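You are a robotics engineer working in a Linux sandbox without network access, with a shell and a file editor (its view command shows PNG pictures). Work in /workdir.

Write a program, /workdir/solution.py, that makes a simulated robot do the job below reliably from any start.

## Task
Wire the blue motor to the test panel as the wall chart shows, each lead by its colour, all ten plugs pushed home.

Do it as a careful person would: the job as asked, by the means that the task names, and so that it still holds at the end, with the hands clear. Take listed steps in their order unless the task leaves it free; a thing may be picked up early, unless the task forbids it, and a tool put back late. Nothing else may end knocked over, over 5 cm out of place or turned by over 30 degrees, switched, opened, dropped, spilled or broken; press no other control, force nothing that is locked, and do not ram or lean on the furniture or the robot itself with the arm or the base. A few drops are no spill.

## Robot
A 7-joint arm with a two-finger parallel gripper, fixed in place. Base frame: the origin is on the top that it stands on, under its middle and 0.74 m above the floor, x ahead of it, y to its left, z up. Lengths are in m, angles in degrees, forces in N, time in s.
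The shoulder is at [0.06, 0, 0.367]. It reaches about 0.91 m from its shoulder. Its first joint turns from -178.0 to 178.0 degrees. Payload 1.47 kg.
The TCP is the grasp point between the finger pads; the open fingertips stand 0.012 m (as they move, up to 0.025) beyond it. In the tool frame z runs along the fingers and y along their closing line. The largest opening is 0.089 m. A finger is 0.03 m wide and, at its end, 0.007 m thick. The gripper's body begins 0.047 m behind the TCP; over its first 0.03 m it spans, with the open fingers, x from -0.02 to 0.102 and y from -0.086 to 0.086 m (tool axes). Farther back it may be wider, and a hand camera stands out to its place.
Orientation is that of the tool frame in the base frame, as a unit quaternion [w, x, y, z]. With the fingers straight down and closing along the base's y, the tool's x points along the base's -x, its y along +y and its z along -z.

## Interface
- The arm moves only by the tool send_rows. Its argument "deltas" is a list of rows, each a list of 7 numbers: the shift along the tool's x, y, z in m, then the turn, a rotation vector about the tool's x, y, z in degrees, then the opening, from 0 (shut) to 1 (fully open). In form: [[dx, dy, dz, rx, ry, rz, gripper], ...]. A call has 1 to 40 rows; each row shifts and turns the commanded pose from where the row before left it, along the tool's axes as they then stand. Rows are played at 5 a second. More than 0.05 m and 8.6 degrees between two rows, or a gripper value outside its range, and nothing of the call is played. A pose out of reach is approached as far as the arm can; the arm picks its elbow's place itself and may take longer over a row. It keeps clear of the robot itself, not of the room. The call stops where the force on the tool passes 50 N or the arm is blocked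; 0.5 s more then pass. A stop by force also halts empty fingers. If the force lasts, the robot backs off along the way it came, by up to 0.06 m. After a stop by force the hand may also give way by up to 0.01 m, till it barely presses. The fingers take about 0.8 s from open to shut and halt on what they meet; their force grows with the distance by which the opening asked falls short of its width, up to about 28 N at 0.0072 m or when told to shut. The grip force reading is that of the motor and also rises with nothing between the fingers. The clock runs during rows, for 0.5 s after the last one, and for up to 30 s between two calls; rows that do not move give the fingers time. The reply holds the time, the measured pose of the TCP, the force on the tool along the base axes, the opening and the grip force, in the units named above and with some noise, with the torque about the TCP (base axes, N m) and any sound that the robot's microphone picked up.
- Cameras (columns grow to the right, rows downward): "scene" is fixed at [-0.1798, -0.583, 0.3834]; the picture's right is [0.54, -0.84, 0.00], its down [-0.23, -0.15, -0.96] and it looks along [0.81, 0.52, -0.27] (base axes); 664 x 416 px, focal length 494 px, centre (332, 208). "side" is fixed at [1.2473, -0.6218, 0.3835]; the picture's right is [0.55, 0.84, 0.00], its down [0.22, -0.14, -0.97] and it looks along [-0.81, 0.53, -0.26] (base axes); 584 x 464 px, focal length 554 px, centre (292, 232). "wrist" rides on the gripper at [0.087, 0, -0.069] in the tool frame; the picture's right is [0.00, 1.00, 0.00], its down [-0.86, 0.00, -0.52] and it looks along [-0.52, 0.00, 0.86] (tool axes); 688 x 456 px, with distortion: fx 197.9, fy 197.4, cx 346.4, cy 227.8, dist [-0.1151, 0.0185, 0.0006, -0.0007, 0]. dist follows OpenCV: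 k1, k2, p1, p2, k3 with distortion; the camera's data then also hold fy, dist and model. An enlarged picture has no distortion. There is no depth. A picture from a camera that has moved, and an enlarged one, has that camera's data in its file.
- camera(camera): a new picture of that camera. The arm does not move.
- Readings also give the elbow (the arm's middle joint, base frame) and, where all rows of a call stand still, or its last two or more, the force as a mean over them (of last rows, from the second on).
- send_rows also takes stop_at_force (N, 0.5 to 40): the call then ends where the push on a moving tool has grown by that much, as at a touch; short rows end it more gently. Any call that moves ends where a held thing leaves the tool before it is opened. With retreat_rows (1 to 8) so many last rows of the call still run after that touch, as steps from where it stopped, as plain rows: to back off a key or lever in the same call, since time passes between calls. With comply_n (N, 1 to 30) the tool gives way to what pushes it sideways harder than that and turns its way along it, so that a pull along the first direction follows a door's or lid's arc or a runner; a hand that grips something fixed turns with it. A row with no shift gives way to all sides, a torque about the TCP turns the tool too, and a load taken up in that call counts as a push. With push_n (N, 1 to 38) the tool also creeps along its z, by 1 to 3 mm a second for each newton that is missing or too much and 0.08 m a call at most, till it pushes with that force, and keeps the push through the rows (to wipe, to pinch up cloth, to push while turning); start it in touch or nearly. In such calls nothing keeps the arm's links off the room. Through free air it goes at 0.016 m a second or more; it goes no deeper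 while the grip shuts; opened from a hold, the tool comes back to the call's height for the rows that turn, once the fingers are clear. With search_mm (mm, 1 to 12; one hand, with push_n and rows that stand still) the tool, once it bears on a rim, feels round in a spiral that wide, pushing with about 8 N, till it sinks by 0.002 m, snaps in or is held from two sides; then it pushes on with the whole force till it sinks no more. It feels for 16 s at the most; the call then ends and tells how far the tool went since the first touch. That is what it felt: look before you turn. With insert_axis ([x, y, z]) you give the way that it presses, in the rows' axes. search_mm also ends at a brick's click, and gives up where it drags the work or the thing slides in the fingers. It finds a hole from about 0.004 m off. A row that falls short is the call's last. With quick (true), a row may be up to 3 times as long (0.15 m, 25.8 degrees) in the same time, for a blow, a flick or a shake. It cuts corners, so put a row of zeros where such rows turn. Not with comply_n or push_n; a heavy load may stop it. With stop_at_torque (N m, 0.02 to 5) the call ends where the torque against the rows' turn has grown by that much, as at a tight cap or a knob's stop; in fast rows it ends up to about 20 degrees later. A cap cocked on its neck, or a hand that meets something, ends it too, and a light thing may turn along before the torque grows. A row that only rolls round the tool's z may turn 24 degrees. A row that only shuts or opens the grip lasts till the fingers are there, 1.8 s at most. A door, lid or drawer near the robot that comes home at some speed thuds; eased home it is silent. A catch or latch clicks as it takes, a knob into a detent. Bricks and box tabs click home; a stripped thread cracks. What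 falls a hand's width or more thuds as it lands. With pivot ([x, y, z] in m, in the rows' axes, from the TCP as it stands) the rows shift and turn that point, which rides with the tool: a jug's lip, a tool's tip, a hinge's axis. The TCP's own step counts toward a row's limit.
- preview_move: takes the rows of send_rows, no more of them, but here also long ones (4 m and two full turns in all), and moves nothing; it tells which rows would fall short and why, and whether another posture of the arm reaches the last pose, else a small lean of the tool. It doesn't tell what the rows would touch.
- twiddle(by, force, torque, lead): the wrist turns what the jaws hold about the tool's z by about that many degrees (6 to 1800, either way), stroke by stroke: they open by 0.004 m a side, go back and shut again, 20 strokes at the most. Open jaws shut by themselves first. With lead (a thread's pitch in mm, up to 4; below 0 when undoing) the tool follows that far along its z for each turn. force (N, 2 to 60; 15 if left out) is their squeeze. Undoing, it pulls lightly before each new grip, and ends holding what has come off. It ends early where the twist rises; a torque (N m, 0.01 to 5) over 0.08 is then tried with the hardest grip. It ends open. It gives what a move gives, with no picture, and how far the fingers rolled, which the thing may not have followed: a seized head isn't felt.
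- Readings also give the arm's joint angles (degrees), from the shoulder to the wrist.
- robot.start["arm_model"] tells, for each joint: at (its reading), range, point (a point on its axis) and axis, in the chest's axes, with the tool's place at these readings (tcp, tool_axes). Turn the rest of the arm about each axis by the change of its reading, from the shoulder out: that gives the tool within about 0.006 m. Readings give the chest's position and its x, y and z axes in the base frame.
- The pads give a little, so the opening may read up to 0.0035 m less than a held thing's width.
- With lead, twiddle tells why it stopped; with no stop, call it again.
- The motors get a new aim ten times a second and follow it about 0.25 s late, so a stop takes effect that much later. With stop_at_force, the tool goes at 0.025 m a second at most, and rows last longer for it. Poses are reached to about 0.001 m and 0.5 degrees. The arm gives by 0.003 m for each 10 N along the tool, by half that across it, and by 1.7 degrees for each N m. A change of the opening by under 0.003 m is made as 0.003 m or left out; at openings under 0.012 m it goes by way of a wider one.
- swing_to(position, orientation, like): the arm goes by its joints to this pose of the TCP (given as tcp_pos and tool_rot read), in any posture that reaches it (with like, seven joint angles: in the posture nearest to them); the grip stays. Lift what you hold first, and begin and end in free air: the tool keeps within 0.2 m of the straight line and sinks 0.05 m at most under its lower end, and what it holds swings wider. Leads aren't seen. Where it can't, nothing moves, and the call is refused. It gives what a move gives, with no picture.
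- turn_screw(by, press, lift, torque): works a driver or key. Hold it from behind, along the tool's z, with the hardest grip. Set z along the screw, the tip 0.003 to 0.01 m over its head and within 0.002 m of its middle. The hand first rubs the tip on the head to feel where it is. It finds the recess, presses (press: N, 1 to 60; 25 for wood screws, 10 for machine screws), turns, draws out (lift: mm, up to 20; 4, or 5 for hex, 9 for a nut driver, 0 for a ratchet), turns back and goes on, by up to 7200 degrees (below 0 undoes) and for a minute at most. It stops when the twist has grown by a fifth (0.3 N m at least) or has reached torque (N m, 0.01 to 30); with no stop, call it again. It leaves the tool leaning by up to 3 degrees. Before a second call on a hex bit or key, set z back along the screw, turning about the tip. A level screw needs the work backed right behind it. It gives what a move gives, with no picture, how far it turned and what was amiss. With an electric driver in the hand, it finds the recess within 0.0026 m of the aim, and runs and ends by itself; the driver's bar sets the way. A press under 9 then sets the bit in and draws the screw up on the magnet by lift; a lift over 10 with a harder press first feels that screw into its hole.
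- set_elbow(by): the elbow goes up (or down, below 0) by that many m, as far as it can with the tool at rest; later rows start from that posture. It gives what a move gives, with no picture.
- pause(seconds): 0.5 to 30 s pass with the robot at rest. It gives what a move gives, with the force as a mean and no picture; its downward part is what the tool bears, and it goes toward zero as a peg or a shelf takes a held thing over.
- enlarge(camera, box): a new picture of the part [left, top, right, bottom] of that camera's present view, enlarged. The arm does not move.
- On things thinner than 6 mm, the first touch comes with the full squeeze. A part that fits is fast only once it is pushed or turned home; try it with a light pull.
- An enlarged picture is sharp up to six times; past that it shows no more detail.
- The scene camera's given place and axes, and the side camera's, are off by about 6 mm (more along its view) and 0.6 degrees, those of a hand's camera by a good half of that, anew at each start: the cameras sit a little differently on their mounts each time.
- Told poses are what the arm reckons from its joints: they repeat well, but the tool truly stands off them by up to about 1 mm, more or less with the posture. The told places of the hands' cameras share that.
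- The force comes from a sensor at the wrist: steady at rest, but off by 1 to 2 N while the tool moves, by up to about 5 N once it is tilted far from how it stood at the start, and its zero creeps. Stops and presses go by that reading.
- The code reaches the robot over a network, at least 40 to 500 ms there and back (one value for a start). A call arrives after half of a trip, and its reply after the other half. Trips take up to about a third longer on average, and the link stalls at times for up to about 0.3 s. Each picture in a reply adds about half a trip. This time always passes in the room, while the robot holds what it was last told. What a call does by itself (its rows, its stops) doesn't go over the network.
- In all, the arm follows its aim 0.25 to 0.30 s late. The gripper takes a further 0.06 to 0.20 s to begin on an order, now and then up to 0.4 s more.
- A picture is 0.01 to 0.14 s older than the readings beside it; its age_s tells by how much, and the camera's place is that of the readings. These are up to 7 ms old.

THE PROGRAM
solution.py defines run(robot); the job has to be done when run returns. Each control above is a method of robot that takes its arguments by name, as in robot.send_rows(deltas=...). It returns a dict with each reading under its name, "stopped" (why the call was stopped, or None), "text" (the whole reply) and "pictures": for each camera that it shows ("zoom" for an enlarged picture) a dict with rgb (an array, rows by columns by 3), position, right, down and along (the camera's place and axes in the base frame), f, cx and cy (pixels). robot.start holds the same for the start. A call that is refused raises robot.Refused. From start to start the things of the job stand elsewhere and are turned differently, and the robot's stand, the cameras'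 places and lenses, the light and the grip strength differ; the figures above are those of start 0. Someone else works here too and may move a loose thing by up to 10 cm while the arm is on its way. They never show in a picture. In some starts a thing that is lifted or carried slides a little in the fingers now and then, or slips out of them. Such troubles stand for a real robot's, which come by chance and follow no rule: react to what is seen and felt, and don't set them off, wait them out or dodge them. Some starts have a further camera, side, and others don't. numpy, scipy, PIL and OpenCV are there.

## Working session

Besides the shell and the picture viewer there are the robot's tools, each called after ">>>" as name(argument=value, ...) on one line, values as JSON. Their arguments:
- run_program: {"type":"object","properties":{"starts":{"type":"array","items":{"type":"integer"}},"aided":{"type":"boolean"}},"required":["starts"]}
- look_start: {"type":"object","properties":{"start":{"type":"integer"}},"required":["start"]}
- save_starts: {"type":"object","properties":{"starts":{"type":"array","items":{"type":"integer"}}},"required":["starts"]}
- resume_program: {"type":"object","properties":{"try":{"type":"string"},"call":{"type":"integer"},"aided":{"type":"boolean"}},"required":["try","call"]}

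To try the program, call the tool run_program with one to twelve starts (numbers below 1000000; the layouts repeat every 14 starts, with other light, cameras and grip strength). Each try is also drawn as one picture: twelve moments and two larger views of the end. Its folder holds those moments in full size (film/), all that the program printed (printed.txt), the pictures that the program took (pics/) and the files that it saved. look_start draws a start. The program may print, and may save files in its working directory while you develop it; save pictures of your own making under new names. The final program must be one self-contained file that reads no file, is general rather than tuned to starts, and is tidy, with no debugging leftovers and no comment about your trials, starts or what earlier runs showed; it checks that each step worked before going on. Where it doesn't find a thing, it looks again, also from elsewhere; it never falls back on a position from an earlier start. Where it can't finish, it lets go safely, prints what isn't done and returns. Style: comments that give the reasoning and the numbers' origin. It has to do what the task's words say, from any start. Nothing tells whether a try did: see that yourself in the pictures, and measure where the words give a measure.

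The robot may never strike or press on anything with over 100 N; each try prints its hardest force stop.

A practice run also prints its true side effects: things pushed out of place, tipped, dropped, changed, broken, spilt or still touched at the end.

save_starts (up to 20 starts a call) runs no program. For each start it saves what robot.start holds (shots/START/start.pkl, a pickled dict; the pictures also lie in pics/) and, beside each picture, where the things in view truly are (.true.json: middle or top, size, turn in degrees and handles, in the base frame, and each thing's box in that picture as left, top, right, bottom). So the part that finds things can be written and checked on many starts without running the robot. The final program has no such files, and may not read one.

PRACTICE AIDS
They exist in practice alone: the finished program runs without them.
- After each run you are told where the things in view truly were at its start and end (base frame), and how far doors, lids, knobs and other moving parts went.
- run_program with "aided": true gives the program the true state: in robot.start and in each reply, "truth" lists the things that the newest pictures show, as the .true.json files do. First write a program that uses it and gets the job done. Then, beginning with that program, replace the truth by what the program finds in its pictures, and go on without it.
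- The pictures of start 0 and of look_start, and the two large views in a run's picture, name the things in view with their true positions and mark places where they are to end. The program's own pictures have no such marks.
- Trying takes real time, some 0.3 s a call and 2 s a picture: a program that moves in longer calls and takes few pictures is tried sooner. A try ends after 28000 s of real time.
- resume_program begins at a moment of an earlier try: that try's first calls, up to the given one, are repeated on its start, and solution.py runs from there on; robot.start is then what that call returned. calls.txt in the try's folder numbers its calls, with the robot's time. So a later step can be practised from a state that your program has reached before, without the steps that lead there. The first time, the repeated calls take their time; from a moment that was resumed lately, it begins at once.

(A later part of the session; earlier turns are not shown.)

```bash
cd /workdir && cat src/70_plans.py
```

```text
# ------------------------------------------------------------------------- where the hand may go

# The pads' middle takes a plug this far behind its middle: they then lie on 0.021 m of its body,
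# and stay 0.009 m off the face when it is home.
PAD_BACK = 0.012
FINGER_HALF_WIDTH, FINGER_THICKNESS = 0.015, 0.007
TIP_CLEARANCE = 0.0012       # the fingertips shut this far over the bench
RELEASE_GAP = 0.021          # frees a plug, and leaves the fingers 0.004 m short of its neighbours
CARRY_HEIGHT = 0.095         # of a plug's axis: clear of the plugs that are in their sockets
LOOK_RISE = 0.08             # from this far over a grip the fingers do not hide the place
TRAVEL_HEIGHT = 0.24         # of the TCP: a swing may sink 0.05 m and still clears the devices
CABLE_SPAN = 0.385           # how far a cable reaches over the bench from a plug in its socket
REACHING_LEAN = 20 * DEG     # puts the fingertips ahead of the rest of the hand


def touch_height(lean, gap=0.024):
    """The TCP's height when the fingertips' lowest edge is on the bench."""
    return tip_reach(gap) * np.cos(lean) + FINGER_HALF_WIDTH * abs(np.sin(lean))


def gripping(point, yaw, lean):
    """The pose whose pads close on point, which is on something that lies on the bench."""
    height = touch_height(lean) + TIP_CLEARANCE
    return Pose(at_height(point - heading(yaw) * np.tan(lean) * (height - point[2]), height), yaw, lean)


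def pin_in_hand(lean):
    """Where the pin's tip of a plug that was picked as planned is, in tool axes."""
    pose = gripping(np.array([-PAD_BACK, 0, PLUG_RADIUS]), 0.0, lean)
    return (np.array([PLUG_TIP, 0, PLUG_RADIUS]) - pose.position) @ pose.axes


@functools.lru_cache(maxsize=None)
def hand_points(gap):
    """Points all over the hand's boxes, 0.01 m apart at most."""
    return np.concatenate([box_corners([np.linspace(*span, int(abs(span[1] - span[0]) / 0.01) + 2) for span in box])
                           for box in hand_boxes(gap)])


@dataclass(eq=False)
class End:
    """One end of a lead and the socket that it belongs in. It is inserted once its pin is in the
    hole, and home once it has snapped in. While it is loose, plug is where it is seen to lie, and
    line is the lead's middle line from there on."""
    colour: str
    device: Device
    index: int
    inserted: bool = False
    home: bool = False
    plug: Plug = None
    line: np.ndarray = None

    @property
    def socket(self):
        return self.device.socket(self.index)

    @property
    def outlet(self):
        """Where the cable leaves the plug once that is home."""
        return self.socket + (PLUG_END - PLUG_FRONT) * self.device.inward

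    @property
    def roll(self):
        return self.facing(np.zeros(3), 0.0, 0.0, 0.0).roll

    def facing(self, held, depth, lean, bank):
        """The pose that has held, a point in tool axes, so deep in the socket."""
        axes = tool_axes(self.device.yaw, lean, bank)
        return Pose(self.socket + depth * self.device.inward - axes @ held, self.device.yaw, lean, bank).rolled_near()

    def __str__(self):
        return f"the {self.colour} plug at the {self.device.name}"


class Room:
    """The solids round the work. The hand comes from above, so what is under an overhang counts too."""

    def __init__(self, kinematics, devices):
        self.kinematics, self.devices = kinematics, devices

    @property
    def outlines(self):
        """The corners of the solids that hide parts of the bench."""
        foot = [at_height(FOOT_RADIUS * heading(yaw), z) for yaw in np.arange(24) * 15 * DEG for z in (0.0, 0.02)]
        return [device.from_local(box_corners(box)) for device in self.devices for box in device.boxes] + [
            box_corners(BASE_PLATE), box_corners(ARM_BASE), np.array(foot)]

    def distance(self, points, plugged=()):
        """From each point to the nearest solid, below 0 inside it. The plugs of the ends in plugged
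        are solids too."""
        solids = [(points, BASE_PLATE), (points, ARM_BASE)]
        solids += [(device.to_local(points), box) for device in self.devices for box in device.boxes]
        solids += [(end.device.to_local(points - end.socket + end.device.centre),
                    ((-PLUG_RADIUS, PLUG_RADIUS), (-0.06, 0.0), (0.0, SOCKET_HEIGHT + PLUG_RADIUS))) for end in plugged]
        distances = []
        for local, box in solids:
            low, high = np.array(box).T
            outside = np.maximum(at_height(low, -1.0) - local, local - high)
            distances.append(np.linalg.norm(np.maximum(outside, 0), axis=-1) + np.minimum(outside.max(axis=-1), 0))
        return np.min(distances, axis=0)

    def clearance(self, pose, gap, plugged=()):
        return float(self.distance(pose.position + hand_points(round(gap, 3)) @ pose.axes.T, plugged).min())

    def allows(self, pose, gap, margin=0.006):
        return self.clearance(pose, gap) >= margin and self.kinematics.posture(pose) is not None

    def allows_descent(self, pose, gap):
        """Whether the hand can come straight down to a pose, and press 0.005 m beyond it."""
        return self.allows(pose, gap) and all(self.kinematics.posture(pose.at_height(z)) is not None for z in
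                                              (pose.position[2] - 0.005, CARRY_HEIGHT + 0.025, TRAVEL_HEIGHT))

    def allows_path(self, poses, gap, load=np.zeros((0, 3))):
        """load: points of what is held, in tool axes."""
        return all(self.distance(pose.position + load @ pose.axes.T).min(initial=1) >= 0.01 and self.allows(pose, gap)
                   for pose in path_through(poses, 0.02, 12 * DEG))

    def bank(self, end, held, depths, lean, plugged):
        """The least bank with which the hand has room to move held through depths in a socket, or
        None. It takes one where the other device stands close beside that socket."""
        for bank in np.array([0, 7, -7, 14, -14]) * DEG:
            poses = [end.facing(held, depth, lean, bank) for depth in np.linspace(*depths, 4)]
            if all(self.clearance(pose, RELEASE_GAP, plugged) > 0.003 and self.kinematics.posture(pose) is not None
                   for pose in poses):
                return bank
        return None

    def is_open(self, end, row):
        """Whether the hand can put a plug into a socket when the rest of its row is in."""
        depths, others = (-0.016, PLUG_TIP - PLUG_FRONT), [other for other in row if other is not end]
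        return self.bank(end, pin_in_hand(6 * DEG), depths, 6 * DEG, others) is not None

    def route(self, grip, end, plugged):
        """The poses that take a plug from its grip to 0.012 m before its socket, or None. It goes
        low and straight if it can, else round or over what is in the way."""
        pin, device = pin_in_hand(grip.lean), end.device
        bank = self.bank(end, pin, (-0.012, PLUG_TIP - PLUG_FRONT), grip.lean, plugged)
        if bank is None:
            return None
        ready = end.facing(pin, -0.012, grip.lean, bank)
        over = ready.shifted((CARRY_HEIGHT - SOCKET_HEIGHT) * UP)
        before = over.shifted(-0.03 * device.inward + np.sign(bank) * 0.02 * device.along)
        lifted = grip.shifted((CARRY_HEIGHT - PLUG_RADIUS) * UP)
        away = unit(0.7 * at_height(before.position - lifted.position, 0) - 0.07 * device.inward)
        high = (DEVICE_TOP + 0.025 - CARRY_HEIGHT) * UP
        for between in ([], [lifted.towards(before, 0.5).shifted(-0.06 * device.inward)], [lifted.shifted(0.07 * away)],
                        [lifted.shifted(high), before.shifted(high)]):
            poses = [lifted, *between, before]
            if self.allows_path(poses, 2 * PLUG_RADIUS, pin[None]):
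                return [*poses, over, ready]
        return None


# ------------------------------------------------------------------------------ what to do next

@dataclass(eq=False)
class Lead:
    """tried lists the places where it was gripped, so that what failed is not simply repeated."""
    colour: str
    ends: list
    tried: list = field(default_factory=list)
    drags: int = 0

    @property
    def loose(self):
        return [end for end in self.ends if not end.inserted]

    def other(self, end):
        return self.ends[end is self.ends[0]]

    def tries_near(self, point, reach):
        return sum(np.linalg.norm((point - place)[:2]) < reach for place in self.tried)

    @property
    def loop(self):
        """The U in which it will lie once both plugs are home: a curve as long as its cable that
        leaves both of them straight."""
        t = np.linspace(0, 1, 25)[:, None]
        a, b = self.ends
        curves = [(1 - t) ** 2 * ((1 + 2 * t) * a.outlet - 3 * t * handle * a.device.inward)
                  + t ** 2 * ((3 - 2 * t) * b.outlet - 3 * (1 - t) * handle * b.device.inward)
                  for handle in np.arange(0.03, 0.3, 0.005)]
        return min(curves, key=lambda curve: abs(np.linalg.norm(np.diff(curve, axis=0), axis=1).sum() - CABLE_SPAN))


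@dataclass
class Pick:
    """How a plug gets to its socket: the grip, the opening to come down with, and the way."""
    end: End
    plug: Plug
    grip: Pose
    gap: float
    route: list


@dataclass
class Drag:
    """How a lead gets to a better place: the fingers come down at start, gap apart, pinch it where
    it is so thick, lift it and take it to goal. With no gap they rake it there from behind."""
    lead: Lead
    start: Pose
    thickness: float
    gap: float
    lift: float = 0.0
    goal: Pose = None


def width_for_fingers(view, colour, point, yaw, thickness):
    """The opening with which the fingers come down between a lead, which runs through point towards
    yaw, and its neighbours, with from two of the map's pixels to 0.0055 m to spare on the inside.
    None if there is none."""
    span = (-FINGER_HALF_WIDTH - 0.002, FINGER_HALF_WIDTH + 0.002)
    free = view.width_free(colour, point, yaw, span, thickness / 2 + 0.005)
    half = min(free - FINGER_THICKNESS - 0.001, thickness / 2 + 0.0055)
    return 2 * half if half >= thickness / 2 + 2 * view.step else None


def plan_pick(room, view, end, plug, plugged, long_way=False):
    """A Pick, or None if the plug can't be taken as it lies. The wrist takes the short way round to
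    the socket unless long_way is set, since the long one puts a twist into the lead. A plug that
    points a little beyond the wrist's travel is gripped askew, and the pads turn it as they shut."""
    point = plug.point(-PAD_BACK)
    if view.read(view.inside, point) < 0.008:
        return None
    for skew in (0.0, 12 * DEG * np.sign(end.roll)):
        thickness = 2 * PLUG_RADIUS + 2 * FINGER_HALF_WIDTH * abs(np.sin(skew))
        gap = width_for_fingers(view, plug.colour, point, plug.yaw + skew, thickness)
        for lean in (6 * DEG, 12 * DEG, 1 * DEG) if gap else ():
            grip = gripping(point, plug.yaw + skew, lean).rolled_near(0.0 if long_way else end.roll)
            route = room.route(grip, end, plugged) if room.allows_descent(grip, gap) else None
            if route is not None:
                return Pick(end, plug, grip, gap, route)
    return None


def trailing(line, shifts):
    """How a cable follows when the start of its line is moved by each of the shifts. It is stiff
    over about 0.05 m, so it is taken as a chain of such links, each drawn after the one before but
    not pushed by it. Returns the joints, the last of which is the middle of a plug at the line's end."""
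    joints = line[np.linspace(0, len(line) - 3, max(round(len(line) / 10), 1) + 1).astype(int)]
    links = np.linalg.norm(np.diff(joints, axis=0), axis=1)
    chain = np.repeat(joints[None], len(shifts), axis=0)
    for _ in range(12):
        chain[:, 0] += shifts / 12
        for i, longest in enumerate(links):
            link = chain[:, i + 1] - chain[:, i]
            chain[:, i + 1] = chain[:, i] + unit(link) * np.minimum(np.linalg.norm(link, axis=1, keepdims=True), longest)
    return chain


@dataclass
class Forecast:
    """Where a loose plug will lie in a number of cases: its middle, its pin's direction, and how far
    that may be off."""
    centres: np.ndarray
    pins: np.ndarray
    doubts: np.ndarray

    @classmethod
    def as_seen(cls, end):
        """An end whose plug is not seen is where its cable is seen to run out."""
        if end.plug is not None:
            return cls(end.plug.centre[None], heading(end.plug.yaw)[None], np.array([0.002]))
        return cls(end.line[2:3], unit(end.line[:1] - end.line[5]), np.array([0.02]))

    def trailed(self, line, shifts):
        """After the start of line, which ends at this plug, has been moved by each of the shifts."""
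        before, after = trailing(line, 0 * shifts[:1]), trailing(line, shifts)
        moves = after[:, -1] - before[:, -1]
        turns = unit(after[:, -1] - after[:, -2]) - unit(before[:, -1] - before[:, -2])
        return Forecast(self.centres + moves, unit(self.pins + turns), self.doubts + 0.15 * np.linalg.norm(moves, axis=1))

    def drawn_in(self, end):
        """After the lead's other end has been plugged in."""
        pull = (end.outlet - self.centres - PLUG_END * self.pins) * [1, 1, 0]
        excess = np.maximum(np.linalg.norm(pull, axis=1, keepdims=True) - CABLE_SPAN, 0)
        return Forecast(self.centres + unit(pull) * excess, unit(self.pins - unit(pull) * excess / 0.04),
                        self.doubts + 0.1 * excess[:, 0])


class Planner:
    """Chooses the next step from a map of the bench. Finished leads lie in loops before the sockets
    and bury what is there. So the leads go in a fixed order, the nearest to the devices first, and
    before any is begun, those that come later are pulled until their plugs lie beside the loops.
    Costs are the numbers of drags to be expected."""
    SHIFTS = np.array([length * heading(yaw) for length in (0.03, 0.05, 0.08, 0.11, 0.15) for yaw in np.arange(24) * 15 * DEG])

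    def __init__(self, room, view, leads):
        self.room, self.view, self.leads = room, view, leads
        self.plugged = [end for lead in leads for end in lead.ends if end.inserted]
        self.distances = {}
        for lead in leads:
            if lead.loose:
                self.find_ends(lead)
        self.loops = {lead: lead.loop for lead in leads}

    def find_ends(self, lead):
        """Notes what the map shows of a lead's loose ends."""
        view, loose = self.view, lead.loose
        fast = [end for end in lead.ends if end.inserted]
        plugs = [plug for plug in view.plugs[lead.colour] if not any(self.is_in_socket(plug, end) for end in fast)]
        plugs = plugs[:len(loose)]
        line = view.cable(lead.colour, plugs[0].point(PLUG_FRONT) if plugs else (fast or loose)[0].socket)
        if line is None:
            for end in loose:
                end.plug = end.line = None
            return
        # Where it is hidden, the cable is taken to run straight on to its plug.
        for plug in plugs:
            if np.linalg.norm(line[0] - plug.centre) > 0.04:
                line = resampled(np.array([plug.point(PLUG_FRONT), plug.point(PLUG_END), *line]), 0.005)
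            line = line[::-1]
        lines = [line, line[::-1]] if len(plugs) == 2 else [line[::-1], line]
        found = list(zip(plugs + [None, None], lines))[:len(loose)]
        # The ends go to the devices as they lie, so that the lead is not crossed over itself.
        if (lines[0][0] - lines[1][0]) @ (loose[0].socket - loose[-1].socket) < 0:
            found.reverse()
        for end, (plug, line) in zip(loose, found):
            end.plug, end.line = plug, line

    def is_in_socket(self, plug, end):
        """Whether a plug on the map is really the one in a socket, seen against the bench."""
        camera = self.view.camera
        raised = camera + (plug.centre - camera) * (camera[2] - end.socket[2]) / (camera[2] - plug.centre[2])
        return np.linalg.norm(raised - end.socket + PLUG_FRONT * end.device.inward) < 0.025

    def remoteness(self, lead):
        """How far from the wall a lead lies, give or take a constant."""
        line = lead.ends[0].line
        return np.inf if line is None else -float(np.mean(line @ self.view.directions[1]))

    def distance_from(self, leads, points):
        """From points to the nearest of the leads."""
        leads = tuple(leads)
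        if leads not in self.distances:
            taken = self.view.covered_by(lead.colour for lead in leads)
            taken[0, 0] = True
            self.distances[leads] = (ndimage.distance_transform_edt(~taken) * self.view.step).astype(np.float32)
        return self.view.read(self.distances[leads], points)

    def others(self, lead):
        return [other for other in self.leads if other is not lead]

    def beside_loops(self, lead, plugs):
        """How far plugs of a lead lie outside the ground that the leads before it cover; below 0 inside."""
        earlier = self.leads[:self.leads.index(lead)] + [other for other in self.leads if not other.loose]
        if not earlier:
            return np.ones(len(plugs.centres))
        points = [[*self.loops[other], *(end.socket for end in other.ends)] for other in earlier]
        edges = ConvexHull(np.concatenate(points)[:, :2]).equations
        return np.min([((plugs.centres + ahead * plugs.pins)[:, :2] @ edges[:, :2].T + edges[:, 2]).max(axis=1)
                       for ahead in (-PAD_BACK - FINGER_HALF_WIDTH, PLUG_FRONT)], axis=0)

    def hindrance(self, lead, end, plugs):
        """The cost of plugs that lie as forecast. One among other leads, or turned beyond the wrist's
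        travel, is easily put right; one that the hand can't get to has to be drawn by its cable."""
        def risk(margin):
            return expit(-margin / plugs.doubts)

        centres, pins = plugs.centres, plugs.pins
        grip = gripping(np.array([-PAD_BACK, 0, PLUG_RADIUS]), 0.0, 6 * DEG)
        lower_corners = np.concatenate([box_corners(box)[1::2] for box in hand_boxes(0.024)])
        ahead, aside, up = (grip.position + lower_corners @ grip.axes.T).T[..., None, None]
        hand = centres * [1, 1, 0] + ahead * pins + aside * np.cross(UP, pins) + up * UP
        radius = np.linalg.norm((centres - SHOULDER)[:, :2], axis=1)
        roll = np.abs(end.roll + wrap(yaw_of(centres - SHOULDER) - yaw_of(pins) + np.pi - end.roll))
        # The arm picks from 0.18 to 0.68 m off its shoulder, and out to 0.75 m with the pin outwards.
        access = np.min([self.room.distance(hand).min(axis=0) - 0.008, radius - 0.18,
                         np.interp(roll, [0, np.pi], [0.68, 0.75]) - radius], axis=0)
        elbow_room = self.distance_from(self.others(lead), centres + np.array([-0.027, -0.012, 0.003])[:, None, None] * pins)
        return (2.5 * risk(access) + np.maximum(-access, 0) / 0.04
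                + 5 * risk(self.view.read(self.view.inside, centres) - 0.018)
                + 1.5 * risk(self.beside_loops(lead, plugs) - 0.012)
                + risk(elbow_room.min(axis=0) - 0.019) + risk(0.08 * (188 * DEG - roll)))

    def outlook(self, lead, plugs):
        """The cost of a lead whose loose ends lie as plugs has them, with the better one first."""
        if len(plugs) == 1:
            return self.hindrance(lead, *plugs, *plugs.values())
        return np.min([self.hindrance(lead, first, plugs[first]) + self.hindrance(lead, second, plugs[second].drawn_in(first))
                       for first, second in itertools.permutations(plugs)], axis=0)

    def picks(self, lead, long_way=False):
        """(cost, Pick) for each plug that can be taken, unless it has been tried twice as it lies."""
        for end in lead.loose:
            if end.plug is not None and lead.tries_near(end.plug.centre, 0.008) < 2:
                pick, second = plan_pick(self.room, self.view, end, end.plug, self.plugged, long_way), lead.other(end)
                if pick is not None:
                    yield 0.0 if second.inserted else self.hindrance(lead, second, Forecast.as_seen(second).drawn_in(end))[0], pick

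    def holds(self, lead, end):
        """(cost, distance behind the plug's middle, Drag without its goal) for each way to get hold
        of a lead near one of its ends."""
        view, line, plug, other = self.view, end.line, end.plug, lead.other(end)
        tall = np.any([view.thick, *view.pins.values()], axis=0)
        if plug is not None:
            yield from self.rakes(lead, plug.centre, plug.yaw, PLUG_RADIUS, 0.0)
        for back in (-0.012, 0.002, 0.012, 0.022) if plug is not None else ():
            point = plug.point(-back)
            gap = width_for_fingers(view, lead.colour, point, plug.yaw, 2 * PLUG_RADIUS)
            # A plug is tall enough to be pinched by fingers that stand on the cables beside it,
            # but not if they stand on another plug, or on a cable that lies over this one.
            axis = point + np.linspace(-0.018, 0.018, 13)[:, None] * heading(plug.yaw)
            tips = axis + np.array([-0.016, -0.012, 0.012, 0.016])[:, None, None] * heading(plug.yaw + np.pi / 2)
            blocked = self.distance_from(self.others(lead), axis).min() < 0.001 or view.read(tall, tips).max() > 0.5
            cost = 0.0 if gap else 2.0 if blocked else 0.3
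            yield cost + 10 * abs(back - 0.004), back, Drag(lead, gripping(point, plug.yaw, 0.0), 2 * PLUG_RADIUS, gap or 0.020)
        # Over its first 0.12 m a cable that comes from a socket is in the air.
        for i in range(12, min(len(line) - (24 if other.inserted else 6), 50), 2):
            point, yaw, back = line[i], yaw_of(line[i - 3] - line[i + 3]), 0.005 * i - PLUG_FRONT
            if self.distance_from([lead], point) > 0.001:
                continue
            # A bent cable takes 0.007 m between the pads.
            gap = width_for_fingers(view, lead.colour, point, yaw, 0.007)
            yield (0.2 if gap else 3.0) + 2 * back, back, Drag(lead, gripping(point, yaw, 0.0), 0.007, gap or 0.011)
            yield from self.rakes(lead, point, yaw, CABLE_RADIUS, back)

    def rakes(self, lead, point, yaw, radius, back):
        """Along a face there is no room for the hand's width: it reaches in behind the lead instead."""
        if self.room.distance(point) < 0.075:
            across = min(yaw + np.pi / 2, yaw - np.pi / 2, key=lambda side: self.room.distance(point + 0.03 * heading(side)))
            behind = point + (FINGER_HALF_WIDTH + radius + 0.006) * heading(across)
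            yield 0.6 + 2 * back, back, Drag(lead, gripping(behind, across, REACHING_LEAN), 2 * radius, 0.0)

    def drags(self, lead, end, back, hold):
        """The costs of the ways to move a lead by a hold, and their shifts, turns and lifts."""
        line, other, shifts = end.line, lead.other(end), self.SHIFTS
        index = int(np.clip(round((back + PLUG_FRONT) / 0.005), 0, len(line) - 6))
        point, seen = at_height(hold.start.position if hold.gap else line[index], PLUG_RADIUS), Forecast.as_seen(end)
        in_hand = hold.gap and back < 0.06
        turns = np.repeat([0.0, -0.35, 0.35] if in_hand else [0.0], len(shifts))
        shifts = np.resize(shifts, (len(turns), 3))
        lengths = np.linalg.norm(shifts, axis=1)
        # A cable that is pushed along itself buckles to either side.
        pushed = np.maximum(shifts @ unit(line[min(index + 20, len(line) - 1)] - line[index]), 0)
        costs = 1 + 2 * lengths + 10 * pushed + 0.3 * np.abs(turns) + 0.7 * lead.tries_near(point, 0.02)
        usable = self.view.read(self.view.inside, point + shifts) > 0.025
        if in_hand:
            # The hand turns the plug the way the cable will trail, so that it does not spring back.
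            rest = trailing(line[index:], shifts)
            trail = wrap(yaw_of(rest[:, 0] - rest[:, min(2, rest.shape[1] - 1)]) - hold.start.yaw)
            turns = turns + np.clip(trail, -0.6, 0.6) * (pushed < 0.03)
            pins = heading(hold.start.yaw + turns)
            plugs = {end: Forecast(point + shifts + back * pins, pins, seen.doubts + 0.002 + 0.1 * abs(back))}
        else:
            # Far from the plug a short move only bends the cable.
            plugs = {end: seen.trailed(line[index::-1], shifts)}
            plugs[end].doubts += 0.05 * back
            usable &= (lengths > 0.04) & (shifts @ unit(line[index - 3] - line[index + 3]) < 0.3 * lengths)
        if other.inserted:
            span = max(CABLE_SPAN - PLUG_END - back - 0.01, np.linalg.norm(point - other.outlet) - 0.005)
            usable &= np.linalg.norm(point + shifts - other.outlet, axis=1) < span
        else:
            plugs[other] = Forecast.as_seen(other).trailed(line[index:], shifts)
        usable &= np.any([np.linalg.norm(plugs[each].centres - Forecast.as_seen(each).centres, axis=1) > 0.02
                          for each in plugs], axis=0)
        way = point + np.linspace(0.2, 1, 9)[:, None, None] * shifts
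        from_fast = self.distance_from((each for each in self.others(lead) if len(each.loose) < 2), way)
        crossing = from_fast.min(axis=0) < 0.02
        usable &= from_fast[-1] > 0.02
        if not hold.gap:
            # A rake takes along whatever is in its way.
            usable &= ~crossing & (shifts @ heading(hold.start.yaw) < -0.8 * lengths) & (lengths < 0.1)
            swept = way + np.linspace(0.8, 0, 9)[:, None, None] * (hold.start.position - point)
            costs += sum(1.5 * (self.distance_from([each], swept).min(axis=0) < 0.006) for each in self.others(lead))
        # The lead is lifted over the plugs that lie about, or over the cables that come from the sockets.
        lifts = np.where(crossing, 0.075, 0.016) * bool(hold.gap)
        return list(zip((costs + crossing + self.outlook(lead, plugs))[usable], shifts[usable], turns[usable], lifts[usable]))

    def best_drag(self, lead):
        """(cost, Drag) for the one that leaves a lead's loose ends best placed; (inf, None) if there is none."""
        options = []
        for end in lead.loose if lead.loose[0].line is not None else ():
            for hold_cost, back, hold in self.holds(lead, end):
                starts = [replace(hold.start, yaw=hold.start.yaw + flip).rolled_near() for flip in (0.0, np.pi)[:1 + bool(hold.gap)]]
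                starts = [start for start in starts if self.room.allows_descent(start, hold.gap)]
                for cost, *move in self.drags(lead, end, back, hold) if starts else ():
                    options += [(hold_cost + cost + 0.02 * abs(start.roll), hold, start, *move) for start in starts]
        for cost, hold, start, shift, turned, lift in sorted(options, key=lambda option: option[0]):
            goal = replace(start, position=start.position + shift, yaw=start.yaw + turned)
            if self.room.allows_descent(goal, hold.gap) and self.room.allows_path([start, goal], hold.gap):
                return cost, replace(hold, start=start, lift=lift, goal=goal)
        return np.inf, None

    def step_for(self, lead):
        """A Pick, unless a Drag beforehand saves more than it costs. The more drags a lead has had,
        the less is expected of another."""
        picks = list(self.picks(lead)) or list(self.picks(lead, long_way=True) if lead.drags >= 6 else ())
        cost, pick = min(picks, key=lambda entry: entry[0], default=(np.inf, None))
        if cost < 1:
            return pick
        # Where two drags have not freed a plug, the leads that hem it in take turns with it.
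        bodies = np.array([end.plug.point(ahead) for end in lead.loose if end.plug for ahead in (-0.03, -0.012, 0.005)])
        for other in self.others(lead) if pick is None and len(bodies) else ():
            if len(other.loose) == 2 and other.drags < lead.drags - 1 and self.distance_from([other], bodies).min() < 0.018:
                if (drag := self.best_drag(other)[1]) is not None:
                    return drag
        drag_cost, drag = self.best_drag(lead)
        return pick if cost <= drag_cost + 0.5 * lead.drags else drag

    def next_step(self):
        """A Pick or a Drag, or None if no loose end can be got at."""
        # A lead that is begun is finished first, unless it has defied eight drags.
        waiting = sorted((lead for lead in self.leads if lead.loose), key=lambda lead: (lead.drags // 8, len(lead.loose)))
        for lead in waiting[1:] if all(len(lead.loose) == 2 for lead in waiting) else ():
            if lead.drags < 2 and lead.ends[0].line is not None:
                plugs = {end: Forecast.as_seen(end) for end in lead.ends}
                if any(self.beside_loops(lead, plug) < 0.012 for plug in plugs.values()):
                    cost, drag = self.best_drag(lead)
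                    if cost < self.outlook(lead, plugs)[0] + 0.5:
                        return drag
        return next(filter(None, map(self.step_for, waiting)), None)
```

```bash
cd /workdir && cat src/60_leads.py; cat dev/debug.py
```

```text
# ------------------------------------------------------------------------------------ the leads

@dataclass
class Plug:
    """A plug that lies on the bench; yaw is where its pin points."""
    colour: str
    centre: np.ndarray
    yaw: float
    likeness: float = 1.0

    def point(self, ahead):
        return self.centre + ahead * heading(self.yaw)


def plug_silhouette(ahead, aside, slant):
    """Which points of the level through a plug's axis its coloured part covers, for a camera whose
    rays go slant (ahead, aside) for each unit that they fall."""
    covered = np.zeros(np.broadcast(ahead, aside).shape, bool)
    for rise in np.linspace(-0.95, 0.95, 11) * PLUG_RADIUS:
        radius = np.interp(ahead - rise * slant[0], [PLUG_END, PLUG_REAR, PLUG_REAR + 1e-4, PLUG_FRONT],
                           [0.0030, 0.0052, PLUG_RADIUS, PLUG_RADIUS], left=0, right=0)
        covered |= np.hypot(aside - rise * slant[1], rise) < radius
    return covered


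def lead_colours(contrast, step):
    """How much each pixel is red, green, blue, yellow, dark grey and part of a thin black line: 0
    on the bench, 1 where it is half lead, as measured on the leads. contrast is the pixel's log
    colour less the bench's. A shadow gets warmer as it deepens, which tells it from a black plug,
    gleams and all; the black cable's tint is smeared by the camera, but no shadow is as dark and thin."""
    red, green, blue = np.moveaxis(contrast, -1, 0)
    dark = -contrast.max(axis=-1)
    line = cv2.morphologyEx(dark, cv2.MORPH_TOPHAT, disc(0.010 / step))
    return np.stack([(red - np.maximum(green, blue)) / 0.42,
                     np.minimum((green - red) / 0.25, (green - blue) / 0.10),
                     np.minimum((blue - green) / 0.33, (blue - red) / 0.50),
                     np.minimum(green - blue, red - blue) / 0.42,
                     np.minimum((blue - red + 0.13 * dark) / 0.18, 0.8 + dark / 0.6),
                     np.minimum(dark / 0.7, line / 0.45)])


class LeadMap:
    """A part of the bench as seen from above, on the level of origin. Its columns run
    towards yaw and its rows to the left of that. solids are the corners of what hides the bench."""

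    def __init__(self, pictures, solids, origin, yaw, ranges, step):
        self.step, self.camera = step, pictures[0].position
        self.directions = np.array([heading(yaw), heading(yaw + np.pi / 2)])
        self.points = grid(origin, *self.directions, *ranges, step)
        self.seen = np.zeros(self.points.shape[:2], bool)
        self.top = np.zeros_like(self.seen)
        scores = np.zeros((6, *self.seen.shape), np.float32)
        for picture in pictures:
            for corners in solids:
                picture.hidden |= picture.outline(corners)
            colours, seen = picture.sample(self.points)
            if seen.sum() * step ** 2 < 0.002:
                continue
            ground, top = self._ground(colours, seen)
            contrast = log_colour(cv2.GaussianBlur(colours, (0, 0), 0.0005 / step), 1) - ground
            scores[:, seen] = lead_colours(contrast, step)[:, seen]
            self.seen |= seen
            self.top |= top
        # The bench top is convex, so what it encloses belongs to it, seen or not.
        top = np.zeros(self.seen.shape, np.uint8)
        if self.top.any():
            cv2.fillConvexPoly(top, cv2.convexHull(cv2.findNonZero(self.top.astype(np.uint8))), 1)
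        self.top = top > 0
        self.inside = ndimage.distance_transform_edt(np.pad(top, 1))[1:-1, 1:-1] * step
        near_top = ndimage.distance_transform_edt(~self.top) * step < 0.025
        self.bare = self.seen & (scores[:4].max(axis=0) < 0.5) & (scores[4:].max(axis=0) < 0.7)
        best = scores[:4].argmax(axis=0)
        self.masks = {colour: self._tidy((scores[i] > 1) & (best == i) & near_top) for i, colour in enumerate(COLOURS[:4])}
        coloured = np.any(list(self.masks.values()), axis=0)
        # The blurred rim of a blue or green lead has the tint of a black one.
        grey = (scores[4] > 1) & (cv2.dilate(coloured.astype(np.uint8), disc(0.004 / step)) == 0)
        # A blurred black cable is dark enough in its middle only, so its flanks are added. Right
        # beside a plug a shadow is as dark as that.
        line = ndimage.binary_dilation(scores[5] > 1, mask=scores[5] > 0.6)
        self.thick = cv2.morphologyEx((coloured | grey).astype(np.uint8), cv2.MORPH_OPEN, disc(0.008 / step))
        black = grey | (line & ~coloured & (cv2.dilate(self.thick, disc(0.012 / step)) == 0))
        self.masks["black"] = self._tidy(black & (self.inside > 0.002))

    def _ground(self, colours, seen):
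        """The bench's own log colour at each pixel, shadows included, and where the bench is."""
        shrink = 0.002 / self.step
        small = cv2.resize(colours, None, fx=1 / shrink, fy=1 / shrink, interpolation=cv2.INTER_NEAREST)
        known = cv2.resize(seen.astype(np.uint8), small.shape[1::-1], interpolation=cv2.INTER_NEAREST) > 0
        logs = log_colour(small, 1)
        tint = logs - logs.mean(axis=2, keepdims=True)
        # The bench is 0.14 yellower than the floor, and fills more of a picture than the leads do.
        yellowness = cv2.blur(logs[..., 1] - logs[..., 2], (3, 3))
        lighter = known & (yellowness > np.percentile(yellowness[known], 75) - 0.07)
        lighter &= logs.mean(axis=2) >= np.percentile(logs.mean(axis=2)[lighter], 40)
        bare = known & (np.linalg.norm(tint - np.median(tint[lighter], axis=0), axis=2) < 0.075)
        # Leads are left out, and so are the lines of shadow beside them.
        light = np.where(bare, logs.mean(axis=2), 0).astype(np.float32)
        bare &= light > cv2.dilate(light, disc(9)) - 0.22
        weight = cv2.GaussianBlur(bare.astype(np.float32), (0, 0), 5)
        ground = cv2.GaussianBlur(logs * bare[..., None], (0, 0), 5) + 1e-3 * np.median(logs[lighter], axis=0)
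        ground /= weight[..., None] + 1e-3
        wide = parts_over(cv2.morphologyEx(bare.astype(np.uint8), cv2.MORPH_OPEN, disc(5)), 100)
        top = largest_part(cv2.dilate(wide.astype(np.uint8), disc(15))) & wide
        size = colours.shape[1::-1]
        return cv2.resize(ground, size), cv2.resize(top.astype(np.uint8), size, interpolation=cv2.INTER_NEAREST) > 0

    def _tidy(self, mask):
        """Fills in gleams, and drops what is thinner than a cable, shorter than 0.01 m or far
        thicker than two plugs."""
        mask = cv2.morphologyEx(mask.astype(np.uint8), cv2.MORPH_CLOSE, disc(0.003 / self.step))
        mask = cv2.morphologyEx(mask, cv2.MORPH_OPEN, disc(0.002 / self.step))
        core = ndimage.distance_transform_edt(mask) * self.step > 0.017
        if core.any():
            mask[ndimage.distance_transform_edt(~core) * self.step < 0.028] = 0
        return parts_over(mask, 0.01 * 2 * CABLE_RADIUS / self.step ** 2)

    def pixels(self, points):
        return (points - self.points[0, 0]) @ self.directions.T / self.step

    def read(self, layer, points):
        """A layer's values at a grid of points; 0 beyond the map."""
        pixels = self.pixels(points).astype(np.float32)
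        pixels = pixels.reshape(-1, pixels.shape[-2] if pixels.ndim > 1 else 1, 2)
        return cv2.remap(np.asarray(layer, np.float32), pixels, None, cv2.INTER_LINEAR).reshape(points.shape[:-1])

    def plugs(self):
        """The plugs of each colour, likeliest first."""
        return {colour: self._find_plugs(colour) for colour in COLOURS}

    def pins(self):
        """Where the pins of each colour's plugs are. They mirror the bench, so they are drawn in."""
        pins = {colour: np.zeros(self.seen.shape, np.uint8) for colour in COLOURS}
        for plug in itertools.chain(*self.plugs.values()):
            ends = [self.pixels(plug.point(ahead)).round().astype(int).tolist() for ahead in (PLUG_FRONT, PLUG_TIP - 0.002)]
            cv2.line(pins[plug.colour], *ends, 1, round(0.004 / self.step))
        return {colour: mask > 0 for colour, mask in pins.items()}

    def covered_by(self, colours):
        covered = np.zeros_like(self.seen)
        for colour in colours:
            covered |= self.masks[colour] | self.pins[colour]
        return covered

    def _find_plugs(self, colour):
        """Plugs are thick places that have a plug's outline."""
        thick = cv2.morphologyEx(self.masks[colour].astype(np.uint8), cv2.MORPH_OPEN, disc(0.008 / self.step))
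        count, parts = cv2.connectedComponents(thick)
        evidence = self._evidence(colour)
        fits = [self._fit(colour, evidence, self.points[parts == i].mean(axis=0)) for i in range(1, count)]
        found = []
        for plug in sorted(fits, key=lambda plug: -plug.likeness):
            if plug.likeness > 0.5 and all(np.linalg.norm(plug.centre - other.centre) > 0.012 for other in found):
                found.append(plug)
        return found

    def proudness(self, colour, socket, yaw):
        """How far the plug in a socket stands off the face, or None if none is in it."""
        evidence = self._evidence(colour)
        fits = [self._match(Plug(colour, socket - (PLUG_FRONT + gap) * heading(yaw), yaw), yaw, evidence, self.step, 0.003)
                for gap in (0.0, 0.006, 0.012)]
        plug = max(fits, key=lambda fit: fit.likeness)
        return float((socket - plug.point(PLUG_FRONT)) @ heading(yaw)) if plug.likeness > 0.45 else None

    def _evidence(self, colour):
        """What speaks for a plug's inside and against its outside. A gleam, another lead or a
        hidden place may be part of the plug, so it counts neither way."""
        mask = self.masks[colour]
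        return [cv2.GaussianBlur(layer.astype(np.float32), (0, 0), 0.8)
                for layer in (np.where(mask, 1, np.where(self.bare, -1, 0)), mask)]

    def _fit(self, colour, evidence, centre):
        plug = Plug(colour, centre, 0.0)
        for yaws, step, reach in ((np.arange(-180, 180, 10), 0.001, 0.016), (np.arange(-8, 9), self.step, 0.003)):
            fits = [self._match(plug, plug.yaw + yaw * DEG, evidence, step, reach) for yaw in yaws]
            plug = max(fits, key=lambda fit: fit.likeness)
        return plug

    def _match(self, plug, yaw, evidence, step, reach):
        """The best place for a plug that points towards yaw. Its likeness is 1 if its colour fills
        its outline and runs on behind it, but is not found beside it or ahead of it."""
        frame = np.array([heading(yaw), heading(yaw + np.pi / 2)])
        ray = plug.centre - self.camera
        ahead, aside = np.arange(-0.044, 0.044, step), np.arange(-0.013, 0.0131, step)
        covered = plug_silhouette(ahead[None], aside[:, None], frame @ ray / -ray[2])
        band = (cv2.dilate(covered.astype(np.uint8), disc(0.008 / step)) > 0) & ~covered & (ahead > PLUG_END + 0.004)
        behind, before = (ends & ~covered & (np.abs(aside[:, None]) < 0.002) for ends in (ahead < 0, ahead > 0))
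        templates = (0.9 * covered / covered.sum(),
                     0.1 * behind / behind.sum() - 0.2 * before / before.sum() - 0.6 * band / band.sum())
        shifts = np.arange(-round(reach / step), round(reach / step) + 1) * step
        patch = grid(plug.centre, *frame, (ahead[0] + shifts[0], ahead[-1] + shifts[-1]),
                     (aside[0] + shifts[0], aside[-1] + shifts[-1]), step)
        scores = sum(cv2.matchTemplate(self.read(layer, patch), template.astype(np.float32), cv2.TM_CCORR)
                     for layer, template in zip(evidence, templates))
        row, column = np.unravel_index(np.argmax(scores), scores.shape)
        return Plug(plug.colour, plug.centre + np.array([shifts[column], shifts[row]]) @ frame, wrap(yaw),
                    float(scores[row, column]))

    def width_free(self, colour, point, yaw, span, own):
        """How far it is to the nearest lead on either side of a line through point, over a span of
        the line. Up to own from the line, the colour's own lead is what is to be gripped."""
        aside = np.arange(-0.030, 0.0301, 0.0005)
        points = grid(point, heading(yaw), heading(yaw + np.pi / 2), span, (aside[0], aside[-1]), 0.0005)
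        mine = self.read(self.covered_by([colour]), points) > 0.5
        taken = (self.read(self.covered_by(COLOURS), points) > 0.5) & ~(mine & (np.abs(aside) < own)[:, None])
        # A lead that is in the way shows over 0.004 m at least; less is a speck or a shadow.
        return float(np.abs(aside[taken.sum(axis=1) >= 8]).min(initial=0.030))

    def cable(self, colour, start):
        """The lead's middle line, a point every 0.005 m, from its point nearest to start to its
        farthest. It jumps the gaps where other leads cross it. None if hardly any of it is seen."""
        pixels = self.points[self.masks[colour]]
        if len(pixels) * self.step ** 2 < 0.03 * 2 * CABLE_RADIUS:
            return None
        nodes = np.unique(np.round(pixels / 0.003), axis=0) * 0.003
        gaps = cKDTree(nodes).sparse_distance_matrix(cKDTree(nodes), 0.04).tocsr()
        _, groups = connected_components(gaps)
        main = np.flatnonzero(groups == np.bincount(groups).argmax())
        first = main[np.argmin(np.linalg.norm(nodes[main] - start, axis=1))]
        # A jump costs more than its length, so that the line keeps to the cable where it can.
        gaps.data *= 1 + np.clip(gaps.data / 0.005 - 1, 0, 3)
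        costs, previous = dijkstra(gaps, indices=first, return_predecessors=True)
        chain = [main[np.argmax(costs[main])]]
        while chain[-1] != first:
            chain.append(previous[chain[-1]])
        line = resampled(nodes[chain[::-1]], 0.005)
        if len(line) < 6:
            return None
        near = cKDTree(pixels).query_ball_point(line, 0.006)
        line = np.array([pixels[found].mean(axis=0) if found else point for point, found in zip(line, near)])
        return resampled(ndimage.gaussian_filter1d(line, 1.0, axis=0, mode="nearest"), 0.005)


def resampled(line, step):
    lengths = np.r_[0, np.cumsum(np.linalg.norm(np.diff(line, axis=0), axis=1))]
    return np.column_stack([np.interp(np.arange(0, lengths[-1] + 1e-9, step), lengths, column) for column in line.T])




# ---- development only
import pickle as _pickle
_JOB=[None]; _N=[0]
def log(*a):
    j=_JOB[0]
    with open('log.txt','a') as f: print(f"[{_N[0]} t{j.arm.reply['clock']:.0f}]",*a,file=f)
class _Spy:
    def __init__(s,robot): s.__dict__['r']=robot
    def __getattr__(s,k):
        v=getattr(s.r,k)
        if k in ('start','Refused') or not callable(v): return v
        def f(**kw):
            _N[0]+=1
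            r=v(**kw)
            with open('trace.txt','a') as g:
                print(_N[0],k,{a:b for a,b in kw.items() if a not in ('deltas',)},len(kw.get('deltas',[])),'t',r.get('clock'),r.get('tcp_pos'),'F',r.get('force'),'gap',r.get('finger_gap'),'J',r.get('joint angles'),'STOP' if r.get('stopped') else '',r.get('stopped') or '',[l for l in r['text'].splitlines() if 'heard' in l or 'short' in l or 'reach' in l],file=g)
            if k=='enlarge':
                a=_JOB[0].arm
                _pickle.dump(dict(data=r['pictures']['zoom'],tcp=a.position,axes=a.axes,gap=a.gap,mount=a.mount,pose=(a.pose.position,a.pose.yaw,a.pose.lean),truth=r.get('truth')),open(f'look{_N[0]:04d}.pkl','wb'))
            return r
        return f
_init=Job.__init__
def _i(self,robot):
    _init(self,_Spy(robot)); _JOB[0]=self
Job.__init__=_i
_pinit=Planner.__init__
def _p(self,room,view,leads):
    j=_JOB[0]
    _pickle.dump(dict(bench=(j.bench.centre,j.bench.yaw),devices=[(d.centre,d.yaw,d.name,0,d.lettering) for d in j.devices],mount=j.arm.mount,
        leads=[(l.colour,[(e.device.name,e.index,e.inserted,e.home) for e in l.ends],l.tried,l.drags) for l in leads],n=_SURVEY[0]),open(f'state{_SURVEY[0]:04d}.pkl','wb'))
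    _pinit(self,room,view,leads)
Planner.__init__=_p
_SURVEY=[0]
_survey=Job.survey
def _s(self,*a):
    _ov=self.overlook
    def ov(*a,**k):
        _ov(*a,**k); _SURVEY[0]=_N[0]+2
    self.overlook=ov
    try: return _survey(self,*a)
    finally: del self.overlook
Job.survey=_s
_run=run
def run(robot):
    _run(robot)
    _JOB[0].survey()
```

```bash
cd /workdir && for s in 18 23 17 25; do echo == $s; grep -v "letters\|ring" runs/018_start$s/log.txt | cut -c1-150; done
```

```text
== 18
[21 t24] order ['red']
[21 t24] the red plug at the panel Pick
[31 t43] picked roll -11 lean 6 bank 0 skew 0 gap 0.0128 lower -0.0005
[39 t63] in 0.0022 [-0.2 -0.1  1.2]
[42 t67] in 0.008 [-0.1 -4.2 -1.1]
[43 t68]       step 2.9 [-0.2  4.   1.1] [-0.01  0.02 -0.01] 0.0 6.0 0
[44 t69]       step 4.5 [ 0.9  6.1 -0.3] [-0.01 -0.02 -0.01] 360.0 6.0 0
[45 t70]       step 5.1 [ 0.7  8.5 -1. ] [-0.    0.03  0.01] 360.0 6.0 0
[46 t71]       step 6.6 [ 0.5 11.7 -1.7] [ 0.01 -0.01 -0.01] 0.0 6.0 0
[47 t72]       step 7.3 [-1.3 13.2  0.4] [0.03 0.   0.04] 360.0 6.0 0
[48 t74]       step 10.4 [ 0.3 12.5 -1.4] [-0.01  0.02  0.03] 0.0 6.0 1
[49 t75]       step 10.9 [-0.1 15.8 -0.4] [0.08 0.01 0.04] 0.1 6.0 2
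[50 t76]       step 10.9 [ 0.8 21.1 -2.2] [ 0.17 -0.03  0.07] 0.1 6.1 3
[50 t76] push 3 2.9:4 4.5:6 5.1:8 6.6:12 7.3:13 10.4:12* 10.9:16 10.9:21
[56 t87] the red plug at the motor Pick
[65 t101] picked roll 174 lean 6 bank 0 skew 12 gap 0.0132 lower -0.0
[75 t123] in 0.0062 [-0.5 -4.1 -0.3]
[76 t124]       step 1.3 [ 0.3  6.  -0.2] [0.02 0.01 0.01] 0.0 6.0 0
[77 t126]       step 1.9 [ 2.8  9.3 -2.2] [0.01 0.02 0.02] 0.0 6.1 0
[78 t127]       step 6.5 [ 1.6  6.6 -0.8] [ 0.04 -0.    0.02] 0.0 6.1 0
[79 t128]       step 7.0 [ 1.9  8.7 -1.5] [ 0.01 -0.01  0.  ] 0.1 6.1 0
[80 t129]       step 7.6 [ 0.9 10.1 -0.4] [ 0.   -0.01 -0.  ] 0.1 6.1 0
[81 t130]       step 8.1 [ 2.9 13.1 -1.9] [0.05 0.01 0.03] 0.1 6.2 0
[82 t131]       step 8.6 [ 2.3 16.2 -2.2] [ 0.07 -0.01  0.01] 0.1 6.2 0
[83 t132]       step 9.0 [ 2.8 18.3 -3.2] [0.07 0.01 0.02] 0.1 6.3 0
[84 t134]       step 9.3 [ 1.8 19.7 -1.3] [ 0.04 -0.01 -0.  ] 0.1 6.4 0
[85 t135]       step 13.5 [ 1.  17.8 -0.8] [0.   0.02 0.04] 0.1 6.4 1
[86 t136]       step 13.5 [ 0.  19.4  0.4] [0.13 0.01 0.12] 0.2 6.4 2
[87 t137]       step 13.5 [ 1.9 23.4 -1. ] [ 0.18 -0.    0.11] 0.3 6.6 3
[87 t137] push 3 1.3:6 1.9:9 6.5:7 7.0:9 7.6:10 8.1:13 8.6:16 9.0:18 9.3:20 13.5:18* 13.5:19 13.5:23
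[92 t149] inspect panel {'red': 1.5}
[94 t152] inspect motor {'red': 1.0}
== 23
[27 t26] order ['red']
[27 t26] the red plug at the panel Pick
[37 t44] picked roll -31 lean 6 bank 0 skew 0 gap 0.0127 lower 0.0001
[47 t66] in 0.0098 [-0.3 -2.7  0.7]
[48 t68]       step 2.5 [ 0.1  2.6 -0.3] [-0.    0.05  0.02] 0.0 6.0 0
[49 t69]       step 3.7 [ 0.4  5.3 -0.7] [0.06 0.03 0.01] 0.0 6.0 0
[50 t70]       step 4.9 [ 0.6  8.3 -1.4] [ 0.03  0.01 -0.  ] 0.0 6.1 0
[51 t71]       step 7.6 [-0.9  8.   2.3] [-0.01  0.01  0.  ] 0.0 6.1 0
[52 t72]       step 9.6 [ 0.3 10.3 -0.8] [ 0.01 -0.01  0.04] 0.0 6.1 1
[53 t74]       step 9.7 [ 0.8 14.1 -1. ] [ 0.08 -0.03  0.1 ] 0.1 6.1 2
[54 t75]       step 9.8 [ 0.1 20.6  1.5] [ 0.12 -0.05  0.12] 0.2 6.2 3
[54 t75] push 3 2.5:3 3.7:5 4.9:8 7.6:8 9.6:10* 9.7:14 9.8:21
[60 t87] the red plug at the motor Pick
[69 t102] picked roll 171 lean 6 bank 0 skew 0 gap 0.0127 lower 0.0006
[77 t122] in 0.0068 [-0.7 -4.4 -1.1]
[78 t124]       step 0.7 [1.8 6.6 0.6] [-0.01 -0.05 -0.02] 360.0 6.0 0
[79 t125]       step 1.3 [1.7 8.4 0.4] [ 0.07 -0.08 -0.03] 360.0 6.0 0
[80 t126]       step 6.3 [0.5 5.9 1.7] [ 0.08 -0.08 -0.03] 359.9 6.1 0
[81 t127]       step 6.4 [ 1.7  8.5 -0.2] [ 0.1  -0.09 -0.03] 359.9 6.2 0
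[82 t128]       step 6.9 [ 1.4 10.7 -0.8] [ 0.04 -0.07 -0.01] 359.8 6.3 0
[83 t130]       step 7.6 [ 2.2 12.9 -1.4] [ 0.06 -0.03  0.  ] 359.8 6.4 0
[84 t131]       step 7.9 [ 0.5 15.  -1.2] [ 0.09 -0.02 -0.  ] 359.8 6.4 0
[85 t132]       step 8.1 [ 0.7 16.5 -0.2] [ 0.04 -0.04 -0.01] 359.8 6.5 0
[86 t133]       step 8.5 [ 2.  18.9 -0.8] [ 0.03 -0.08 -0.01] 359.8 6.6 0
[87 t135]       step 8.9 [ 0.4 21.   0. ] [ 0.05 -0.08 -0.02] 359.8 6.6 0
[88 t136]       step 9.2 [ 1.5 23.3 -1. ] [ 0.11 -0.1   0.03] 359.8 6.7 0
[89 t137]       step 13.1 [-0.  22.9 -0.2] [ 0.18 -0.04  0.14] 359.8 6.8 1
[90 t138]       step 13.1 [ 1.  25.  -0.6] [ 0.09 -0.05  0.08] 360.0 7.0 2
[91 t139]       step 13.1 [ 1.  28.1 -1.2] [ 0.18 -0.06  0.16] 0.1 7.1 3
[91 t139] push 3 0.7:7 1.3:8 6.3:6 6.4:9 6.9:11 7.6:13 7.9:15 8.1:16 8.5:19 8.9:21 9.2:23 13.1:23* 13.1:25 13.1:28
[96 t151] inspect panel {'red': 1.5}
[98 t154] inspect motor {'red': 1.0}
== 17
[21 t17] order ['red']
[21 t17] the red plug at the panel Pick
[30 t32] picked roll -18 lean 6 bank 0 skew 0 gap 0.0128 lower 0.0001
[37 t48] in 0.0091 [-1.6 -3.4  0.8]
[38 t49]       step 2.7 [ 1.2  4.  -0.3] [ 0.07 -0.04  0.01] 0.0 6.0 0
[39 t50]       step 3.4 [0.1 5.9 0.1] [ 0.06 -0.01  0.01] 0.0 6.1 0
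[40 t51]       step 4.6 [ 1.   8.7 -0.1] [ 0.05 -0.05  0.  ] 0.0 6.2 0
[41 t52]       step 6.1 [ 1.3 10.4 -0.6] [ 0.06 -0.03  0.03] 0.0 6.2 0
[42 t53]       step 8.2 [ 0.2 10.3  0.5] [ 0.01 -0.04  0.01] 0.1 6.3 1
[43 t54]       step 9.6 [ 0.9 14.1  0.2] [ 0.1  -0.05  0.06] 0.1 6.3 2
[44 t55]       step 9.6 [-0.5 17.2  1.3] [ 0.05 -0.04  0.11] 0.2 6.4 3
[44 t55] push 3 2.7:4 3.4:6 4.6:9 6.1:10 8.2:10* 9.6:14 9.6:17
[50 t66] the red plug at the motor Pick
[59 t78] picked roll 176 lean 12 bank 0 skew 0 gap 0.0133 lower 0.0007
[67 t96] in 0.0054 [-1.5 -5.1  0.1]
[68 t97]       step 3.2 [-1.   4.2  1.3] [0.03 0.07 0.03] 0.0 12.0 0
[69 t98]       step 5.3 [-0.3  4.7  0.8] [0.05 0.04 0.02] 0.1 12.1 0
[70 t99]       step 5.7 [ 1.   6.8 -0.6] [0.03 0.05 0.03] 0.1 12.1 0
[71 t100]       step 6.2 [ 1.3  8.  -0.7] [-0.01  0.04  0.02] 0.1 12.2 0
[72 t101]       step 6.8 [-0.4  9.6  1. ] [0.01 0.04 0.01] 0.1 12.2 0
[73 t102]       step 7.3 [ 0.2 11.6 -0.4] [0.01 0.04 0.01] 0.1 12.2 0
[74 t103]       step 7.7 [ 0.7 13.3 -0.4] [0.01 0.06 0.02] 0.2 12.2 0
[75 t104]       step 8.6 [ 0.4 15.5  0.2] [0.09 0.06 0.08] 0.2 12.2 0
[76 t105]       step 11.2 [ 0.2 14.8  0.1] [0.04 0.05 0.07] 0.3 12.3 1
[77 t106]       step 12.3 [ 1.1 16.9 -0.4] [0.13 0.06 0.06] 0.4 12.4 2
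[78 t107]       step 12.3 [-1.  18.2  1. ] [0.07 0.07 0.06] 0.4 12.5 3
[78 t107] push 3 3.2:4 5.3:5 5.7:7 6.2:8 6.8:10 7.3:12 7.7:13 8.6:15 11.2:15* 12.3:17 12.3:18
[83 t118] inspect panel {'red': 1.5}
[85 t120] inspect motor {'red': 1.0}
== 25
[20 t23] order ['red']
[20 t23] the red plug at the panel Pick
[30 t40] picked roll -38 lean 6 bank 0 skew 0 gap 0.0128 lower -0.0
[40 t62] in 0.0079 [ 1.5 -4.3 -0.6]
[41 t63]       step 3.4 [-0.3  4.2  0. ] [ 0.03 -0.05 -0.01] 360.0 6.0 0
[42 t64]       step 4.2 [ 0.2  6.9 -0.4] [ 0.04 -0.06 -0.02] 360.0 6.0 0
[43 t66]       step 5.0 [ 0.2  9.3 -0.6] [ 0.02 -0.08 -0.03] 359.9 6.0 0
[44 t66]       step 6.0 [ 0.5 13.3 -0.8] [-0.01 -0.05 -0.01] 359.9 6.1 0
[45 t68]       step 8.2 [-0.4 13.5  0. ] [-0.   -0.01  0.01] 359.9 6.0 0
[46 t69]       step 10.4 [-0.3 13.5  0.2] [ 0.01 -0.05  0.01] 359.9 6.0 1
[47 t70]       step 10.4 [ 0.1 18.   0.2] [ 0.08 -0.08  0.09] 359.9 6.1 2
[48 t71]       step 10.5 [ 2.3 24.2 -3.4] [ 0.14 -0.07  0.08] 0.0 6.2 3
[48 t71] push 3 3.4:4 4.2:7 5.0:9 6.0:13 8.2:14 10.4:14* 10.4:18 10.5:24
[54 t82] the red plug at the motor Pick
[63 t95] picked roll 163 lean 6 bank 0 skew 0 gap 0.0131 lower -0.0001
[71 t112] in 0.0057 [ 0.3 -5.3 -0.6]
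[72 t113]       step 0.7 [0.1 7.2 0.5] [ 0.05 -0.01  0.01] 360.0 6.0 0
[73 t114]       step 5.7 [0.3 4.5 0.2] [-0.05 -0.02  0.  ] 0.0 6.0 0
[74 t116]       step 6.0 [0.2 6.9 0.2] [-0.01 -0.    0.01] 0.0 6.0 0
[75 t117]       step 6.5 [-0.7  8.4  0.5] [-0.04  0.01 -0.  ] 0.0 6.0 0
[76 t118]       step 6.9 [-0.3 10.1  0.6] [-0.03  0.01  0.01] 0.0 5.9 0
[77 t119]       step 7.1 [ 1.1 12.3 -1.2] [-0.   -0.01  0.01] 0.0 5.9 0
[78 t120]       step 7.6 [ 1.  14.6 -1. ] [-0.01 -0.01 -0.01] 0.0 5.9 0
[79 t121]       step 8.1 [-1.4 16.7  1.4] [-0.    0.01 -0.  ] 0.0 5.9 0
[80 t122]       step 8.3 [ 1.7 18.3 -1.2] [-0.    0.01  0.01] 0.0 5.9 0
[81 t123]       step 8.8 [-0.9 20.4  0. ] [0.04 0.04 0.02] 0.0 5.9 0
[82 t124]       step 13.2 [-0.4 18.4  0.1] [-0.05 -0.02  0.06] 0.1 5.9 1
[83 t125]       step 13.3 [-0.6 21.4  1.4] [0.02 0.02 0.12] 0.1 5.8 2
[84 t126]       step 13.4 [ 0.9 23.7 -0.5] [0.08 0.   0.12] 0.3 5.9 3
[84 t126] push 3 0.7:7 5.7:4 6.0:7 6.5:8 6.9:10 7.1:12 7.6:15 8.1:17 8.3:18 8.8:20 13.2:18* 13.3:21 13.4:24
[89 t137] inspect panel {'red': 1.5}
[91 t140] inspect motor {'red': 1.0}
```

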